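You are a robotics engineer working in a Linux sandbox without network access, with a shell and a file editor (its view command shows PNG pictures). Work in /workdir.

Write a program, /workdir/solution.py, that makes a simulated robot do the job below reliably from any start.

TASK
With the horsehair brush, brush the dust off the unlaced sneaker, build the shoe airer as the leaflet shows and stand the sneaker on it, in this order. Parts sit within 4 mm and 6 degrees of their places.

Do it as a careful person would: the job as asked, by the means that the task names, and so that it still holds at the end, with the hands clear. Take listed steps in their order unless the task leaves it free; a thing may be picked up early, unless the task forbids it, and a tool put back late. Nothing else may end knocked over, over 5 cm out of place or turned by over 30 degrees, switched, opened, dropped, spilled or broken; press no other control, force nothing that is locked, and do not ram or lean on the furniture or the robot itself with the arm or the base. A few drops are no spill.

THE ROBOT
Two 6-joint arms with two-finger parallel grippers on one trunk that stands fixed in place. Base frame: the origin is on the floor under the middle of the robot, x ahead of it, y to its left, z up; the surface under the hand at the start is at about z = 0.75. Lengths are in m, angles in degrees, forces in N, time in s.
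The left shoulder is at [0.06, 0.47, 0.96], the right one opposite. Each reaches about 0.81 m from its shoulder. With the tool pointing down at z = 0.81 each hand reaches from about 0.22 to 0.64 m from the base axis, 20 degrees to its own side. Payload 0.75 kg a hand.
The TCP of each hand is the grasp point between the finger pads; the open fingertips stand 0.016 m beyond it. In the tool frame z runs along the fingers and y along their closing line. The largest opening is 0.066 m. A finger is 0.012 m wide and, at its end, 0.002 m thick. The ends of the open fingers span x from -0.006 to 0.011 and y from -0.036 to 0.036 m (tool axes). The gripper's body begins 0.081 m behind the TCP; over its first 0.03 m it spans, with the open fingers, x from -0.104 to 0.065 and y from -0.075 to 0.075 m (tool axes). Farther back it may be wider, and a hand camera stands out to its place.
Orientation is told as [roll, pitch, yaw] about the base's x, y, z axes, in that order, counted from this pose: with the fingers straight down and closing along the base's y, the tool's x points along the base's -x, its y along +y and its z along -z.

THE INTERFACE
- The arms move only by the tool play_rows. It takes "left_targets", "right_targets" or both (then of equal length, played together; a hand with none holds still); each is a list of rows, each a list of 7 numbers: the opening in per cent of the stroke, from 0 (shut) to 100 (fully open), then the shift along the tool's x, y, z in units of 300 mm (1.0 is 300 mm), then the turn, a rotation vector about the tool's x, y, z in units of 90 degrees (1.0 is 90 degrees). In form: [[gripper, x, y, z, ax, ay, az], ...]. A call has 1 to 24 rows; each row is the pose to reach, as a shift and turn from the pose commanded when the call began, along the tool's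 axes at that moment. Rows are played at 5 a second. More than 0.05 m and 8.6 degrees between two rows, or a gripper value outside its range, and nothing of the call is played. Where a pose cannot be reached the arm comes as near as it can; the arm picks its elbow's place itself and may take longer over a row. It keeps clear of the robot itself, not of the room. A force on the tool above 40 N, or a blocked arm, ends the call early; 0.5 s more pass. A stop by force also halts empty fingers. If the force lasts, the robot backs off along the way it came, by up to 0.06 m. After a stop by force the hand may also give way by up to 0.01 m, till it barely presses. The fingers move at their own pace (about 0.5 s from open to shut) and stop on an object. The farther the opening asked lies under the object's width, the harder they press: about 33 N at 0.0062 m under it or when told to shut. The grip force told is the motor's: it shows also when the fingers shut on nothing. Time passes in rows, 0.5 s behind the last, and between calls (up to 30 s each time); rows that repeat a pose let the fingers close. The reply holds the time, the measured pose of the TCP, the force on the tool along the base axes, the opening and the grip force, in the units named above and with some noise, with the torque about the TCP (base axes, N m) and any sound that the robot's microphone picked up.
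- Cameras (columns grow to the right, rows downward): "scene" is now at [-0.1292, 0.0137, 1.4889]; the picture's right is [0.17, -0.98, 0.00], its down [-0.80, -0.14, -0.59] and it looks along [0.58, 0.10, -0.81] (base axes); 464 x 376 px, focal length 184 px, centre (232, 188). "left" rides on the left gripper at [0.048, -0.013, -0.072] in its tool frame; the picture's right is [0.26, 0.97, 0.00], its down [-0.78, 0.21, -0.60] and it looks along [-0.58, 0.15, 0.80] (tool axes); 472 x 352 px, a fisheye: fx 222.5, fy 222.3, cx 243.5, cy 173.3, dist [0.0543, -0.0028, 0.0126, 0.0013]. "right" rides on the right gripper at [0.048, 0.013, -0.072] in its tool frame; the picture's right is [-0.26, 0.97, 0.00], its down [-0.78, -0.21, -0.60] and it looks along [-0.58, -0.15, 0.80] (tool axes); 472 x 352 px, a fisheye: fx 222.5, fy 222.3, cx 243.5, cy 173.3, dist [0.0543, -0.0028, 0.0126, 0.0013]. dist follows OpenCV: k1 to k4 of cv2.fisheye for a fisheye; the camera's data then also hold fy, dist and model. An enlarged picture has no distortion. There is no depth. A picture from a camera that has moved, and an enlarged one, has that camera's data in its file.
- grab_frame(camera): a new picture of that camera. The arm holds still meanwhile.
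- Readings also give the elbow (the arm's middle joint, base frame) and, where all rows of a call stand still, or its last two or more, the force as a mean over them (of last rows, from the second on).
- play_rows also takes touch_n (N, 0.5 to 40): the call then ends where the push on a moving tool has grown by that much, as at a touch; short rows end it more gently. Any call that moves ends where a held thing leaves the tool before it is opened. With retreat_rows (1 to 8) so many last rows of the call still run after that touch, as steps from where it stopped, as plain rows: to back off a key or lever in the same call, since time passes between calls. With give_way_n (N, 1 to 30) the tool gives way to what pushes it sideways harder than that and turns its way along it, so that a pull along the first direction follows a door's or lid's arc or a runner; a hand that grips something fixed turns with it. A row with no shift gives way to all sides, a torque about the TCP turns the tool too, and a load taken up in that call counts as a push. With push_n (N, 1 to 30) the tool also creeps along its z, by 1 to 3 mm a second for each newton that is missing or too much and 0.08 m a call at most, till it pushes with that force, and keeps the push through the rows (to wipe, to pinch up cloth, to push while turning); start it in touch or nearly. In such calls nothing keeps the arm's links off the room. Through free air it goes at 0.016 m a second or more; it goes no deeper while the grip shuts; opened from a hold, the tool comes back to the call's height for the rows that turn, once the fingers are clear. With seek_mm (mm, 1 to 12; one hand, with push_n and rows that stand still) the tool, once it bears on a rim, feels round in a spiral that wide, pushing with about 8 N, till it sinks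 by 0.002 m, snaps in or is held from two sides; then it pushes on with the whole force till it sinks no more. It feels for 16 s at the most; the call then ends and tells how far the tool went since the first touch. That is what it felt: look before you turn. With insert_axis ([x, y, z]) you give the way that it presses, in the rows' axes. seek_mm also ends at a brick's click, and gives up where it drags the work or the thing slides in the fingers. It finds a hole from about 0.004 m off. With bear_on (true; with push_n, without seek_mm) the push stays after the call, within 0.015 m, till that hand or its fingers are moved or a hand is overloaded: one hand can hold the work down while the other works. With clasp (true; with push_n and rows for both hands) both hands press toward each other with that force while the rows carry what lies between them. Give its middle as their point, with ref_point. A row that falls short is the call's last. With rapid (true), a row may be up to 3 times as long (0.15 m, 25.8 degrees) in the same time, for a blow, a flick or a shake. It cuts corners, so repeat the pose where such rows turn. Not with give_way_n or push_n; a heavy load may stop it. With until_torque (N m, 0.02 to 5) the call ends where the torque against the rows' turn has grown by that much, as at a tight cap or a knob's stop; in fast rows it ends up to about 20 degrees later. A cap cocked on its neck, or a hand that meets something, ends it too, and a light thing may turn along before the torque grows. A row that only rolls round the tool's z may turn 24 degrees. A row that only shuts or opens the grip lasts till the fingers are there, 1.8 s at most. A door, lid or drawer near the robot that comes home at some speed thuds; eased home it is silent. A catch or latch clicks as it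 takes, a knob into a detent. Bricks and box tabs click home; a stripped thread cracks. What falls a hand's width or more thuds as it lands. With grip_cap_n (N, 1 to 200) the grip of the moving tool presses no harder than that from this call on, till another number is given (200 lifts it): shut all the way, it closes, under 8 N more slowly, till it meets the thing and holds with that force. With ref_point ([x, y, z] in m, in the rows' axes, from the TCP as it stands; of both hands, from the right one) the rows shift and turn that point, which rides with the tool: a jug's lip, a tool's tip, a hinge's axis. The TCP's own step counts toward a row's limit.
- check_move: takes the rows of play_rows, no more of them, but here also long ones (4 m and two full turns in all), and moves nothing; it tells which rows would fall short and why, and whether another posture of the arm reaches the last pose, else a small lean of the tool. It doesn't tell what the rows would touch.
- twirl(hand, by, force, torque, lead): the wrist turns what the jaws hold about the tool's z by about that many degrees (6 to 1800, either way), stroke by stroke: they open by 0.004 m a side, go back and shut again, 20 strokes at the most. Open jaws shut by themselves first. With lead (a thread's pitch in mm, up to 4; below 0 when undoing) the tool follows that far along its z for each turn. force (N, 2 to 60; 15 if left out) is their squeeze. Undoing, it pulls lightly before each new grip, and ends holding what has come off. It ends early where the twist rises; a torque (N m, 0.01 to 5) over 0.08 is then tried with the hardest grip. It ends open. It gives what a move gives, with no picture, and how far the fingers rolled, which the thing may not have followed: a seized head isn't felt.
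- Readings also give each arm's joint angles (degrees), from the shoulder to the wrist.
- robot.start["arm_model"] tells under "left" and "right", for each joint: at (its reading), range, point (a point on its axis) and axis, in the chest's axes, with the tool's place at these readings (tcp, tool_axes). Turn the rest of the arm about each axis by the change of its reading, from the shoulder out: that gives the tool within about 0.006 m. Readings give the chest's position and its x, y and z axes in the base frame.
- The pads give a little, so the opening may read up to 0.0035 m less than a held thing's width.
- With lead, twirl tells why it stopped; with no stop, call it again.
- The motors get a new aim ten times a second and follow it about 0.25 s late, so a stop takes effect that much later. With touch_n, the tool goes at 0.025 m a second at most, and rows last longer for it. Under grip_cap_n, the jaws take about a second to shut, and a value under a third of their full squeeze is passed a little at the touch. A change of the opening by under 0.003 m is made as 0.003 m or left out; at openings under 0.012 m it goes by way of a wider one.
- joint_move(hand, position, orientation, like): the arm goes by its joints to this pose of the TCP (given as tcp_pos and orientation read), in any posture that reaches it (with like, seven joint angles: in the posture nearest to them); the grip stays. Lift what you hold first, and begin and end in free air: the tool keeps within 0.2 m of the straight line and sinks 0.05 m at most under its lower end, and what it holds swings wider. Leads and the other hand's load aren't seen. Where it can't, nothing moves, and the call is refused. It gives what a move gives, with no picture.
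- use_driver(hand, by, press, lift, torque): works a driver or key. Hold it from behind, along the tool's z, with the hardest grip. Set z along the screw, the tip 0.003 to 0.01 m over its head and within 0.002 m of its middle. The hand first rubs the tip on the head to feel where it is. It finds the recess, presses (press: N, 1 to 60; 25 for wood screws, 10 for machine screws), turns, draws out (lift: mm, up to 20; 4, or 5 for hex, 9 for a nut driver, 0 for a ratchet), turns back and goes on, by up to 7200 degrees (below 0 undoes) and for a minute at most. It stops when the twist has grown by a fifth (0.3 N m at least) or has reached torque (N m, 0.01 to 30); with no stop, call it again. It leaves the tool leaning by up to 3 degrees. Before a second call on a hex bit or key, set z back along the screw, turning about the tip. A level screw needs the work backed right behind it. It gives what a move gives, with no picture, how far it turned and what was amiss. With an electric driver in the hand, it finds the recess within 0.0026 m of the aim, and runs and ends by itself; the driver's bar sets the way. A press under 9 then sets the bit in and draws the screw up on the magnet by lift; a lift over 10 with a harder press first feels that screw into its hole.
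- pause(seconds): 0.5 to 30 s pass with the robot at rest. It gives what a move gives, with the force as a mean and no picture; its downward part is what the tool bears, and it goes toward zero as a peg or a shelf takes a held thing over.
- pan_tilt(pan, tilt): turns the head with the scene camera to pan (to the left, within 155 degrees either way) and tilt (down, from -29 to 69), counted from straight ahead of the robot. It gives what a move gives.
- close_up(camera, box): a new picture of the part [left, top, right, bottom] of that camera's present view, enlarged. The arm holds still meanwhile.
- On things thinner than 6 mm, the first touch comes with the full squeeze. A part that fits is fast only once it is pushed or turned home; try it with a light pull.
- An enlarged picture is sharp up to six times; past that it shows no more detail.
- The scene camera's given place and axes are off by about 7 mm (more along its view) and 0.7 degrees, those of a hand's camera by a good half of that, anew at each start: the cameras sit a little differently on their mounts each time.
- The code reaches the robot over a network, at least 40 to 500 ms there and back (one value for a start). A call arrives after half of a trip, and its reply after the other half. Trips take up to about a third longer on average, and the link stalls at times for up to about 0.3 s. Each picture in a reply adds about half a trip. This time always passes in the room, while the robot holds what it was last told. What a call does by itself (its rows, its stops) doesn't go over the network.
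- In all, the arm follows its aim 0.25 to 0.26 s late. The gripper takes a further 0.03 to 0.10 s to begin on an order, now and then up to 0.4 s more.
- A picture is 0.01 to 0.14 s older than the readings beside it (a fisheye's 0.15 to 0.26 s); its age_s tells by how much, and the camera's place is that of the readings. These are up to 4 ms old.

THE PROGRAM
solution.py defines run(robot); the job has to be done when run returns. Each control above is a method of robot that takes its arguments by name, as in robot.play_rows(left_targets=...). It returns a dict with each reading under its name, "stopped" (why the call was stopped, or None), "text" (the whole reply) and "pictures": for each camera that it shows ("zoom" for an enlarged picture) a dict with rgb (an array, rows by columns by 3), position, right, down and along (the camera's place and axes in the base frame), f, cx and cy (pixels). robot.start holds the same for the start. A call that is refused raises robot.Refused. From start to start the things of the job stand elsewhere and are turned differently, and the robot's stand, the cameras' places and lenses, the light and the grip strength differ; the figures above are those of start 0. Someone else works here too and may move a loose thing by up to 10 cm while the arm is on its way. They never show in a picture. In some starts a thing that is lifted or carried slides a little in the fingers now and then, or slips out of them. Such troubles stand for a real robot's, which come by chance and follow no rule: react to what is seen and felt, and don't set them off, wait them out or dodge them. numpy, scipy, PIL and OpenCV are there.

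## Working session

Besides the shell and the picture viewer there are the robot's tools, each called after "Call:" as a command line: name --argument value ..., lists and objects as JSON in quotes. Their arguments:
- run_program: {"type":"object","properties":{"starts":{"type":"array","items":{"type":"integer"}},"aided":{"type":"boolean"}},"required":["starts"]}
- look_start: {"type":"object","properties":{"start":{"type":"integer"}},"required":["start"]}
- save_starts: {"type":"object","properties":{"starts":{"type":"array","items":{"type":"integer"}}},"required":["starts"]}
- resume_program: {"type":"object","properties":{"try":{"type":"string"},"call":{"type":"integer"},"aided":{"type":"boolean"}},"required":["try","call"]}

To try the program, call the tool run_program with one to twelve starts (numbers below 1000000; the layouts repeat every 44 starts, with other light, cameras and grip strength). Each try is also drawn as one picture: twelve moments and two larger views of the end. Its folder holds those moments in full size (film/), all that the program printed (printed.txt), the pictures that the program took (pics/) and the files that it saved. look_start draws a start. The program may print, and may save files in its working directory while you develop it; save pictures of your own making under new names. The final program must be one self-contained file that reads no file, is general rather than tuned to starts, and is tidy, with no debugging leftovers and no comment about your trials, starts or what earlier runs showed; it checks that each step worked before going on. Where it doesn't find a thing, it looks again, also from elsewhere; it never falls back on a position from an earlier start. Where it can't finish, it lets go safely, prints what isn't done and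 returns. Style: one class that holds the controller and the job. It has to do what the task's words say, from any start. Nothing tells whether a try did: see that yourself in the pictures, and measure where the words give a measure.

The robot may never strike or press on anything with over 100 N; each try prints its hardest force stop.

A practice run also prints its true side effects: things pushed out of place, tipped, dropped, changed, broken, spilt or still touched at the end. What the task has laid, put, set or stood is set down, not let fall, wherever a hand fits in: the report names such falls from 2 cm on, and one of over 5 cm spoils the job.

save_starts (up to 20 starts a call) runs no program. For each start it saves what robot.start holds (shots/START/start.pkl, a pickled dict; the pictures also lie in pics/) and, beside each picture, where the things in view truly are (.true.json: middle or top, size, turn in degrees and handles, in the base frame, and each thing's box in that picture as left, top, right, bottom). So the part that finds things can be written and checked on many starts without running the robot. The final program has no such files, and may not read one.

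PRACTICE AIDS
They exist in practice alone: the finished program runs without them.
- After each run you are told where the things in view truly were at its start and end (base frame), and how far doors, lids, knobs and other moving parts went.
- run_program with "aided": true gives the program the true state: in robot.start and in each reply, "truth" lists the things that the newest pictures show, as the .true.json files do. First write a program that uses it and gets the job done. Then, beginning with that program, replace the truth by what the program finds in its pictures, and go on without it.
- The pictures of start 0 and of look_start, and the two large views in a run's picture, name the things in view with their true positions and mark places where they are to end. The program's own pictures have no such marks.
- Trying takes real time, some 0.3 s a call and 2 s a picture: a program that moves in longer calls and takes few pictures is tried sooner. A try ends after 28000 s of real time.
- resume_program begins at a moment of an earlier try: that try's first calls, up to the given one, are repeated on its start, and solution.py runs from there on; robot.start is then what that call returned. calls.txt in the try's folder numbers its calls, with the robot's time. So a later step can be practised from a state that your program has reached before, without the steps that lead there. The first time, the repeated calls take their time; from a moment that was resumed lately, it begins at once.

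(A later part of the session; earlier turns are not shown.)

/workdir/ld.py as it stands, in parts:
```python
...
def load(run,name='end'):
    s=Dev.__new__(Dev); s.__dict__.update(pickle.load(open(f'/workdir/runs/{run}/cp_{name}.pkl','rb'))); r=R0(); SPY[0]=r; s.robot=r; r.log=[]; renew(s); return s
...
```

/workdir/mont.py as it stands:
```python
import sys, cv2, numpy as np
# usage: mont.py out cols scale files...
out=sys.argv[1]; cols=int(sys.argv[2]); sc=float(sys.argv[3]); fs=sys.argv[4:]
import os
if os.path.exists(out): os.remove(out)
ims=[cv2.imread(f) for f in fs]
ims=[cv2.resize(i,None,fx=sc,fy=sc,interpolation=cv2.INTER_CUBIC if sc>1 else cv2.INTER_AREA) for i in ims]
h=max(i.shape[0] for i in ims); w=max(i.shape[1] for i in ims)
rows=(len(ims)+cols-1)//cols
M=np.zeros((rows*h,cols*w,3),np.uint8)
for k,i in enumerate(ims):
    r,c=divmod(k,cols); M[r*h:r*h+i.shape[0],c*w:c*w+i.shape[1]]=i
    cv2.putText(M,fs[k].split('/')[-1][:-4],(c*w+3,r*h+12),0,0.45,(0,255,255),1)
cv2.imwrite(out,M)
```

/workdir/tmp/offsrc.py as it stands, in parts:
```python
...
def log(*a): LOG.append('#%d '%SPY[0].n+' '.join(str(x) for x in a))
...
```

```bash
cd /workdir; cat ld.py; cat mock.py; cat mocks.sh; cat off.py; cat py
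```

```text
from off import *
def load(run,name='end'):
    s=Dev.__new__(Dev); s.__dict__.update(pickle.load(open(f'/workdir/runs/{run}/cp_{name}.pkl','rb'))); r=R0(); SPY[0]=r; s.robot=r; r.log=[]; renew(s); return s
def who(s,arm,joints,width=None,spared=()):
    set_body(arm,joints,width or arm.width); load=arm.held.parts if arm.held else []; mv=arm.body+[arm.pod]+load
    nm=lambda p: getattr(p,'name',None) or getattr(p.parent,'name',None) or [k for k,v in globals().items() if v is p.shape or (isinstance(v,list) and any(x is p.shape for x in v))] or str((p.shape.bounds/MM).round().tolist())
    r=sorted([(round(distance(p,o,.03)/MM,1),str(nm(p)),str(nm(o))) for o in s.in_sight() if o not in mv for p in mv if not (o in spared and p in arm.fingers+load)])[:3]
    set_body(arm,arm.joints,arm.width); return r
def failed(k):
    from mock import Mock
    s=Mock.__new__(Mock); s.__dict__.update(pickle.load(open(f'/workdir/tmp/fail{k}.pkl','rb'))); return s
def why(s,arm,thing,at,grasps=None,n=6):
    out=[]
    for g in sorted(grasps or thing.grasps,key=lambda g:g.cost):
        t=at@g.at; q=joints_for(arm,t); lab=mmdeg(gap(DOWN,g.at)).round().tolist()
        if q is None or joints_for(arm,shift(z=.045)@t) is None: out.append((-100-abs(stretch(arm,t)-.4)/MM,lab,'reach %.0f'%(stretch(arm,t)/MM))); continue
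        b=thing.parent,thing.at,arm.held; thing.parent,thing.at,arm.held=None,at,None; w=who(s,arm,q,thing.gape,[s.table,s.board]+thing.parts); thing.parent,thing.at,arm.held=b
        out.append((float(w[0][0]),lab,w[0][1:]))
    for o in sorted(out,key=lambda o:-o[0])[:n]: print(arm.name,o)
# kinematic mock of the whole job: ./py mock.py layouts...
from off import *
import random
class Mock(ShoeCare):
    t=0; pics=0
    def drive(s,arm,path):
        s.t+=len(path)*.2+.8*(1+len(path)//24); arm.joints=path[-1]; set_body(arm,arm.joints,arm.width)
    def grip(s,arm,o,rows=3): s.t+=1.4; arm.opening=o; arm.width=o if o else s._w
    def settle(s,arm): s.t+=1
    def hand_view(s,arm): s.pics+=1; s.t+=.4
    def view_of(s,*a): s.pics+=1; s.t+=.4; return 1
    def measure(s,*a,**k): s.t+=.4; return True
    def hues(s,p): s.watch_load(s.arms[0]); p.n=getattr(p,'n',0)+1; return np.full(9,.03*(p.n>1))
    def pick(s,thing,way):
        s._w=sum(thing.widths)/2 if thing is not s.sneaker else .008; way.arm.width=thing.gape; g=way.grasp.at
        s.out.append('%s:%s%.0f'%(thing.name[:5],way.arm.name[0].upper(),way.cost)+('/lean%.0f'%(turn_of(way.lean)[0]/DEG) if abs(way.lean[1,2])>.01 else '')); super().pick(thing,way)
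    def put(s,arm,place):
        s.out.append('>%.0f,%.0f'%tuple((inverse(world(s.board))@world(place))[:2,3]/MM)); super().put(arm,place)
    def clean(s,p):
        super().clean(p); L=s.arms[0]
        if p.axes[2,2]>.35 and s.slip<22: s.slip+=4; L.hold.at=L.hold.at@L.held.at@shift(-.066,0,.075)@spin(y=4)@shift(.066,0,-.075)@inverse(L.held.at)
        if sum(q.side==p.side for q in s.dusty)==0: s.slip=0
def trial(k,steps,seed=None):
    s=world_of(k); s.__class__=Mock; s.out=[]; s.slip=0; t0=time.process_time()
    if seed is not None:
        r=np.random.default_rng(seed)
        for a in s.arms: a.errors[:6]=r.normal(size=6)*ERRORS[:6]; a.errors[-3:]=r.normal(size=3)*5*MM; put_arm(s,a,PARKED[a.name])
    have=[t for t in s.slats+[s.heel_stop] if t in s.known]
    for t,y in zip(s.slats+[s.heel_stop],(-.17,-.213,-.256,-.299,-.342,-.385)):
        if t not in s.known:
            for y in (-.385,-.342,-.299,-.256,-.213,-.17):
                t.at=world(s.board)@shift(0,y)
                if all(distance(t,o,.02)>.01 for o in have): break
            s.known.append(t); have.append(t)
    for st in steps:
        t1=s.t
        try:
            if st=='quick_brush': s.dusty=[p for i,p in enumerate(s.patches) if i in (8,20)]; [setattr(p,'gain',1) for p in s.patches]; s.brush_sneaker()
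            else: getattr(s,st)()
            s.out.append('[%.0fs]'%(s.t-t1))
        except RuntimeError as e:
            s.out.append('FAIL %s: %s'%(st,e)); s.out.append(' < '.join(f.name for f in traceback.extract_tb(e.__traceback__)[:0:-1])); pickle.dump({k:v for k,v in s.__dict__.items() if k!='robot'},open('/workdir/tmp/fail%d.pkl'%k,'wb')); break
    print(k,' '.join(s.out),'cpu %.0f pics %d'%(time.process_time()-t0,s.pics),flush=True); return s
if __name__=='__main__':
    steps=[{'b':'brush_sneaker','q':'quick_brush','r':'return_brush','a':'build_airer','s':'stand_sneaker'}[c] for c in sys.argv[1]]
    for k in sys.argv[2:]: trial(int(k),steps,int(k))
#!/bin/bash
# mocks.sh steps layouts... (two processes)
cd /workdir; st=$1; shift; a=(); b=(); i=0
for k in "$@"; do if ((i++%2)); then b+=($k); else a+=($k); fi; done
timeout 560 ./py mock.py $st ${a[@]} > tmp/m0.txt 2>&1 &
sleep 1; timeout 560 ./py mock.py $st ${b[@]} > tmp/m1.txt 2>&1; wait; cat tmp/m0.txt tmp/m1.txt | sort -n | cut -c1-${W:-520}
# offline ShoeCare with things at their true places: s=world_of(layout)
import glob,json,pickle,sys,time,warnings; warnings.simplefilter("ignore")
_src=''.join(open(f).read() for f in sorted(glob.glob('/workdir/src/[a-y]_*.py')))+open('/workdir/wrap.py').read()
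open('/workdir/tmp/offsrc.py','w').write(_src); exec(compile(_src,'/workdir/tmp/offsrc.py','exec'))
class R0:
    n=0
def put_arm(s,arm,at):
    arm.joints=joints_for(arm,at); set_body(arm,arm.joints,arm.width)
def world_of(k):
    r=R0(); r.start=pickle.load(open(f'/workdir/shots/{k}/start.pkl','rb')); SPY[0]=r; s=ShoeCare(r); T={}
    for f in sorted(glob.glob(f'/workdir/shots/{k}/pics/*.true.json'),key=lambda f:'scene' not in f):
        D={}
        for t in json.load(open(f))['things']: D.setdefault(t['name'],[]).append(t)
        for n,v in D.items():
            if len(v)>len(T.get(n,[])): T[n]=v
    s.board.at=shift(*T['airer foot'][0]['centre'][:2],BOARD_TOP); s.known=[s.board,s.foot]+s.sides
    for t,x,y in zip(s.known[1:],(0,-.05,.05),(0,.275,.275)): t.parent,t.at=s.board,shift(x,y)
    s.head.at=shift(-.13,.01,1.49); s.room.append(frame(None,s.board,KEEP_OUT))
    for ts,n,o in ((s.slats,'airer slat',90),([s.heel_stop],'heel stop',90),([s.brush],'horsehair brush',0),([s.sneaker],'unlaced sneaker',0)):
        for t,x in zip(ts,T.get(n,[])): t.at=shift(*x['centre'][:2],.756 if 'a' in n[:1] or n[:4]=='heel' else .75)@spin(z=x['yaw']+o); s.known.append(t)
    for a in s.arms: put_arm(s,a,PARKED[a.name])
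    return s
def hold(arm,t,g): arm.held,t.parent,t.at,arm.hold.at=t,arm.hold,inverse(g),np.eye(4); arm.width=arm.opening=t.widths[0]+.004
#!/bin/bash
cd /workdir; PYTHONPATH=$PYTHONPATH:/workdir python3 "$@"
```

```bash
cd /workdir; cat > tmp/tb.py <<'E'
import pickle,sys,collections,numpy as np
L=pickle.load(open(f'/workdir/runs/{sys.argv[1]}/log.pkl','rb'))
c=collections.Counter(); t=collections.Counter(); last=0; rows=0; gaps=0
for n,kw,r in L[1:]:
    c[n]+=1
    if 'clock' in r:
        d=r['clock']-last; last=r['clock']
        own=0
        if n=='play_rows': k=len(list(kw.values())[0]); rows+=k; own=k*.2+.5
        if n=='pause': own=.5
        t[n+' own']+=own; t['between']+=d-own
print(c,rows,{k:round(v) for k,v in t.items()},last)
print([k for k in L[20][2].keys()])
E
python3 tmp/tb.py 031_start22; python3 tmp/tb.py 031_start23; grep -c ' m ' runs/031_start22/dev.txt; grep ' m ' runs/031_start22/dev.txt | awk '{s+=$NF} END{print s}'; grep STATION runs/031_start22/dev.txt | awk '{s+=$NF} END{print s}'; grep -E 'CLEAN|CHECKPOINT|PICK|RELEASED' runs/031_start23/dev.txt | cut -c1-170
```

```text
Counter({'play_rows': 509, 'close_up': 219, 'pause': 160, 'grab_frame': 110, 'pan_tilt': 1}) 5764 {'play_rows own': 1407, 'between': 650, 'pause own': 80, 'pan_tilt own': 0} 2137.6
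['stopped', 'text', '5.33 times; it has an f, cx and cy of its own', 'pictures']
Counter({'play_rows': 479, 'close_up': 208, 'pause': 146, 'grab_frame': 102, 'pan_tilt': 1}) 5506 {'play_rows own': 1341, 'between': 438, 'pause own': 73, 'pan_tilt own': 0} 1851.6
['stopped', 'text', '5.53 times; it has an f, cx and cy of its own', 'pictures']
327
85.2
53
#0 CHECKPOINT prepare
#46 CHECKPOINT brush_sneaker
#47 PICK brush right cost 1.6 grasp [ -43.    0.   36.    5.   -0. -180.] lean 0 t=88
#62 PICK sneaker left cost 13.0 grasp [-65.  35.  79.   9.  -9.   8.] lean 0 t=113
#87 CLEAN 0 gain 0.026 [26.] [64] holds [-0.  0. -1. -2.  0. -2.] [-0.  0. -2.  2. -0. -0.] t=172
#101 CLEAN 1 gain 0.052 [52.] [64] holds [ 2. -0. -2. -3. -0. -2.] [-0.  0. -2.  2. -0. -0.] t=212
#115 CLEAN 2 gain 0.037 [37.] [64] holds [ 1.  0. -0. -2.  1. -2.] [-0.  0. -2.  2. -1.  0.] t=246
#129 CLEAN 3 gain 0.027 [27.] [64] holds [-0.  0. -2. -2. -0. -1.] [ 0.  0. -2.  2. -1. -0.] t=278
#143 CLEAN 4 gain 0.034 [34.] [64] holds [ 1.  0. -2. -3.  0. -1.] [ 0.  0. -2.  2. -1.  0.] t=313
#157 CLEAN 5 gain 0.042 [42.] [19] holds [ 1.  0. -2. -2.  0. -1.] [ 0.  0. -2.  2. -1.  0.] t=344
#172 CLEAN 6 gain 0.034 [34.] [37] holds [ 1.  0. -2. -2. -0. -1.] [ 0.  0. -2.  3. -1. -0.] t=383
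#189 CLEAN 7 gain 0.048 [48.] [47] holds [ 2.  0. -2. -2.  0. -1.] [ 0.  0. -2.  2. -1.  0.] t=418
#206 CLEAN 8 gain 0.064 [64.] [40] holds [ 2.  0. -3. -2.  0. -1.] [ 0.  0. -2.  2. -1. -0.] t=456
#221 CLEAN 9 gain 0.034 [34.] [58] holds [ 1.  0. -3. -3.  0. -1.] [ 0.  0. -2.  2. -1. -0.] t=492
#235 CLEAN 10 gain 0.048 [48.] [64] holds [ 1.  0. -3. -1. -0. -1.] [ 1.  0. -2.  2. -1. -0.] t=523
#250 CLEAN 11 gain 0.040 [40.] [50] holds [ 1.  0. -3. -4.  2. -0.] [ 1.  0. -2.  2. -1. -0.] t=556
#264 CLEAN 12 gain 0.032 [32.] [60] holds [ 1.  0. -3. -3.  3. -1.] [ 1.  0. -2.  2. -1. -0.] t=585
#278 CLEAN 13 gain 0.030 [30.] [64] holds [-0.  0. -3. -4.  8. -0.] [ 1.  0. -2.  3. -2. -0.] t=612
#292 CLEAN 14 gain 0.034 [34.] [63] holds [-1.  0. -4. -3. 10.  1.] [ 1.  0. -2.  3. -2. -0.] t=642
#326 CLEAN 15 gain 0.034 [22. 15. -3.] [64 64 64] holds [-3.  0. -5. -4. 21.  1.] [ 1.  0. -2.  2. -2. -0.] t=720
#339 RELEASED sneaker off [2.2 6.4 0.  0.  0.  3.8] misplaced [ 5.6 15.1  0. ]  t=741
#340 PICK sneaker left cost 15.2 grasp [-65. -35.  79.  -9.  -9.  -8.] lean 0 t=741
#365 CLEAN 16 gain 0.028 [28.] [38] holds [ 0. -1. -4. -0.  2.  2.] [ 1.  0. -2.  2. -2. -0.] t=793
#399 CLEAN 17 gain 0.000 [nan nan nan] [0 0 0] holds [ 0. -1. -6.  0.  3.  2.] [ 1.  0. -2.  2. -2. -0.] t=872
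#425 CLEAN 18 gain 0.017 [20. -3.] [30 31] holds [-1. -1. -6. -0.  3.  2.] [ 1.  0. -2.  2. -2.  0.] t=936
#440 CLEAN 19 gain 0.033 [33.] [52] holds [-0. -1. -6. -0.  3.  2.] [ 1.  0. -2.  2. -2.  0.] t=971
#477 CLEAN 20 gain 0.000 [46.  4.  1.] [3 4 5] holds [-0. -1. -7.  0.  4.  2.] [ 2.  0. -2.  3. -3.  0.] t=1065
#503 CLEAN 21 gain 0.018 [16.  2.] [14 14] holds [-1. -1. -7. -0.  3.  2.] [ 2.  0. -3.  2. -3.  0.] t=1126
#517 CLEAN 22 gain 0.032 [32.] [45] holds [-1. -1. -7.  0.  4.  2.] [ 2.  0. -2.  2. -3.  0.] t=1155
#543 CLEAN 23 gain 0.014 [12.  3.] [35 33] holds [-5. -1. -8.  1.  7.  0.] [ 2.  0. -3.  2. -3.  0.] t=1217
#557 CLEAN 24 gain 0.026 [26.] [22] holds [-2.  0. -3.  1.  7.  2.] [ 2.  0. -3.  2. -3.  0.] t=1248
#571 CLEAN 25 gain 0.035 [35.] [64] holds [-1.  0. -3.  2. 12.  1.] [ 2.  0. -3.  1. -3.  0.] t=1279
#605 CLEAN 26 gain 0.000 [48. -8. -8.] [3 3 3] holds [ 0. -1. -3.  3. 22. -2.] [ 2.  0. -3.  1. -3. -0.] t=1362
#619 CLEAN 27 gain 0.037 [37.] [64] holds [-1. -1. -4.  4. 22. -2.] [ 2.  0. -3.  1. -3. -0.] t=1393
#632 RELEASED sneaker off [ 2.2  2.2  0.   0.   0.  -1.4] misplaced [3.5 5.5 0. ]  t=1421
#632 CHECKPOINT return_brush
#650 RELEASED brush off [-0.2  0.7  0.   0.   0.  -0.9] misplaced [0.6 1.5 0. ]  t=1449
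#650 CHECKPOINT build_airer
#652 PICK side left cost 1.1 grasp [ -0.  -1.  53.  -8.  -8. -90.] lean 0 t=1449
#677 RELEASED side off [ 0.7 -0.3  0.   0.   0.   0.1] misplaced [0.9 0.3 0. ]  t=1488
#678 PICK side left cost 0.6 grasp [ -0.  -4.  52.   0.   0. -90.] lean 0 t=1488
#703 RELEASED side off [0.3 0.4 0.  0.  0.  0.1] misplaced [0.6 0.4 0. ]  t=1528
#704 PICK heel stop right cost 16.2 grasp [-15.   0.  40.   0. -20.   0.] lean -30 t=1528
#732 RELEASED heel stop off [0.2 0.8 0.  0.  0.  0.3] misplaced [0.2 1.2 0. ]  t=1577
#733 PICK slat right cost 6.6 grasp [-9.  0. 21.  0.  0.  0.] lean 0 t=1577
#759 RELEASED slat off [1.1 0.2 0.  0.  0.  0. ] misplaced [1.1 0.2 0. ]  t=1618
#760 PICK slat right cost 2.0 grasp [ 4.  0. 21.  0.  0.  0.] lean 0 t=1618
#785 RELEASED slat off [0.7 0.5 0.  0.  0.  0.2] misplaced [0.7 0.8 0. ]  t=1654
#786 PICK slat right cost 1.9 grasp [ 4.  0. 21.  0.  0.  0.] lean 0 t=1654
#811 RELEASED slat off [1.7 0.4 0.  0.  0.  0.2] misplaced [1.7 0.7 0. ]  t=1690
#812 PICK slat right cost 1.8 grasp [ 4.  0. 21.  0.  0.  0.] lean 0 t=1690
#815 CHECKPOINT t1
#830 PICK slat right cost 1.5 grasp [  1.   0.  23.   0. -10.   0.] lean 0 t=1700
#855 RELEASED slat off [3.6 0.6 0.  0.  0.  0.2] misplaced [3.6 0.8 0. ]  t=1742
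#856 PICK slat right cost 1.7 grasp [ 7.  0. 21.  0. 10.  0.] lean 0 t=1742
#881 RELEASED slat off [-1.   0.6  0.   0.   0.   0. ] misplaced [1.  0.6 0. ]  t=1776
#882 PICK slat right cost 3.0 grasp [-9.  0. 21.  0.  0.  0.] lean -10 t=1776
#907 RELEASED slat off [ 0.7  0.2  0.   0.   0.  -0.2] misplaced [0.8 0.5 0. ]  t=1811
#913 CHECKPOINT stand_sneaker
#914 PICK sneaker left cost 8.5 grasp [-78.  36.  78.   8.   1.   8.] lean 0 t=1811
#936 RELEASED sneaker off [ 3.5  2.4  0.   0.   0.  -0.1] misplaced [3.6 2.8 0. ]  t=1852
#936 CHECKPOINT end
```

Call:
save_starts --starts '[20,21,22,23]'

```text
shots/20: start.pkl, pics/000_scene.true.json, pics/000_right.true.json, pics/000_left.true.json
shots/21: start.pkl, pics/000_scene.true.json, pics/000_right.true.json, pics/000_left.true.json
shots/22: start.pkl, pics/000_scene.true.json, pics/000_right.true.json, pics/000_left.true.json
shots/23: start.pkl, pics/000_scene.true.json, pics/000_right.true.json, pics/000_left.true.json
```

```bash
cd /workdir; python3 - <<'E'
import json,glob
for k in range(24):
    f=f'shots/{k}/pics/000_scene.true.json'
    T=json.load(open(f))['things']
    d={t['name']:t for t in T}
    g=lambda n:(d[n]['centre'],round(d[n]['yaw'])) if n in d else None
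    print(k,g('airer foot'),g('airer parts board'),g('horsehair brush'),g('unlaced sneaker'))
E
grep -n -i platform -r tmp/*.py old 2>/dev/null | head; python3 mont.py tmp/a.png 2 2 shots/20/pics/000_scene.png shots/20/pics/000_left.png shots/20/pics/000_right.png
```

```text
0 ([0.315, 0.085, 0.765], -90) ([0.315, 0.085, 0.759], -90) ([0.508, -0.012, 0.771], -95) ([0.512, 0.236, 0.814], -89)
1 ([0.315, 0.085, 0.765], -90) ([0.315, 0.085, 0.759], -90) ([0.479, -0.039, 0.771], -91) ([0.572, 0.218, 0.814], 118)
2 ([0.365, 0.085, 0.765], -90) ([0.365, 0.085, 0.759], -90) ([0.543, -0.002, 0.771], -105) ([0.558, 0.239, 0.814], -89)
3 ([0.315, -0.015, 0.765], -90) ([0.315, -0.015, 0.759], -90) ([0.49, -0.107, 0.771], -72) ([0.524, 0.118, 0.814], -86)
4 ([0.315, 0.085, 0.765], -90) ([0.315, 0.085, 0.759], -90) ([0.496, -0.023, 0.771], -79) ([0.571, 0.218, 0.814], 58)
5 ([0.315, -0.015, 0.765], -90) ([0.315, -0.015, 0.759], -90) ([0.502, -0.135, 0.771], -80) ([0.544, 0.123, 0.814], 99)
6 ([0.315, 0.035, 0.765], -90) ([0.315, 0.035, 0.759], -90) ([0.481, -0.094, 0.771], -87) ([0.555, 0.139, 0.814], -74)
7 ([0.365, -0.015, 0.765], -90) ([0.365, -0.015, 0.759], -90) ([0.551, -0.112, 0.771], -97) ([0.596, 0.215, 0.814], 82)
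8 ([0.315, 0.035, 0.765], -90) ([0.315, 0.035, 0.759], -90) ([0.496, -0.069, 0.771], -103) ([0.579, 0.115, 0.814], 0)
9 ([0.315, 0.035, 0.765], -90) ([0.315, 0.035, 0.759], -90) ([0.51, -0.096, 0.771], -81) ([0.538, 0.137, 0.814], 101)
10 ([0.315, 0.035, 0.765], -90) ([0.315, 0.035, 0.759], -90) ([0.476, -0.084, 0.771], -94) ([0.557, 0.207, 0.814], 111)
11 ([0.315, 0.185, 0.765], -90) ([0.315, 0.185, 0.759], -90) ([0.485, 0.055, 0.771], -88) ([0.511, 0.273, 0.814], -89)
12 ([0.315, 0.185, 0.765], -90) ([0.315, 0.185, 0.759], -90) ([0.505, 0.12, 0.771], -106) ([0.533, 0.345, 0.814], 97)
13 ([0.315, 0.085, 0.765], -90) ([0.315, 0.085, 0.759], -90) ([0.508, -0.029, 0.771], -104) ([0.572, 0.184, 0.814], -94)
14 ([0.365, 0.085, 0.765], -90) ([0.365, 0.085, 0.759], -90) ([0.532, -0.024, 0.771], -97) ([0.599, 0.194, 0.814], -103)
15 ([0.315, 0.085, 0.765], -90) ([0.315, 0.085, 0.759], -90) ([0.51, -0.028, 0.771], -91) ([0.575, 0.238, 0.814], -96)
16 ([0.365, 0.085, 0.765], -90) ([0.365, 0.085, 0.759], -90) ([0.559, 0.013, 0.771], -81) ([0.575, 0.223, 0.814], -89)
17 ([0.415, 0.085, 0.765], -90) ([0.415, 0.085, 0.759], -90) ([0.587, -0.017, 0.771], -86) ([0.651, 0.27, 0.814], 89)
18 ([0.315, 0.085, 0.765], -90) ([0.315, 0.085, 0.759], -90) ([0.495, -0.046, 0.771], 84) ([0.551, 0.297, 0.814], -77)
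19 ([0.415, 0.035, 0.765], -90) ([0.415, 0.035, 0.759], -90) ([0.602, -0.083, 0.771], 86) ([0.628, 0.183, 0.814], -85)
20 ([0.265, 0.035, 0.765], -90) ([0.265, 0.035, 0.759], -90) ([0.45, -0.084, 0.771], -101) ([0.492, 0.133, 0.814], -87)
21 ([0.315, 0.185, 0.765], -90) ([0.315, 0.185, 0.759], -90) ([0.506, 0.069, 0.771], -82) ([0.523, 0.293, 0.814], -82)
22 ([0.315, 0.085, 0.765], -90) ([0.315, 0.085, 0.759], -90) ([0.508, 0.033, 0.771], 58) ([0.567, 0.295, 0.814], 71)
23 ([0.315, -0.015, 0.765], -90) ([0.315, -0.015, 0.759], -90) ([0.498, -0.134, 0.771], -65) ([0.56, 0.095, 0.814], -78)
tmp/offsrc.py:299:PLATFORM = make_shape([block((-300, 178), (-600, 600), (770, 842))], pitch=20 * MM)
tmp/offsrc.py:950:        self.room = [self.table, frame(shape=PLATFORM)]
tmp/offsrc.py:1825:    for p,sh in zip(s.room,(TABLE,PLATFORM,KEEP_OUT)): p.shape=sh
tmp/replayed.py:290:PLATFORM = make_shape([block((-300, 178), (-600, 600), (770, 842))], pitch=20 * MM)
tmp/replayed.py:898:        self.room = [self.table, frame(shape=PLATFORM)]
tmp/replayed.py:1745:    for p,sh in zip(s.room,(TABLE,PLATFORM,KEEP_OUT)): p.shape=sh
tmp/v3.py:3:K=truth_things(T); W=[p for k in K for p in k.parts]; room=[frame(shape=TABLE),frame(shape=PLATFORM)]; fit(V[1:5],room+W,W,[(head,spread([6,6,12],.6))],64)
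old/t7.py:5:    K=truth_things(T); W=[p for k in K for p in k.parts]; room=[frame(shape=TABLE),frame(shape=PLATFORM)]; fit(V[1:5],room+W,W,[(head,spread([6,6,12],.6))],64)
old/snk1.py:27:    fit(Vs[1:5],[frame(shape=TABLE),frame(shape=PLATFORM),B,F,Cl]+Sd,[F,B,Cl]+Sd,[(head,spread([6,6,12],.6))],64)
old/t5.py:11:    f=np.array(T['airer foot'][0]['centre']); f[2]=.756; B=make_thing('b',BOARD,CLEATS); B.at=shift(*f); F=make_thing('f',FOOT); F.at=B.at.copy(); room=[frame(shape=TABLE),frame(shape=PLATFORM)]; known=[B,F]
```

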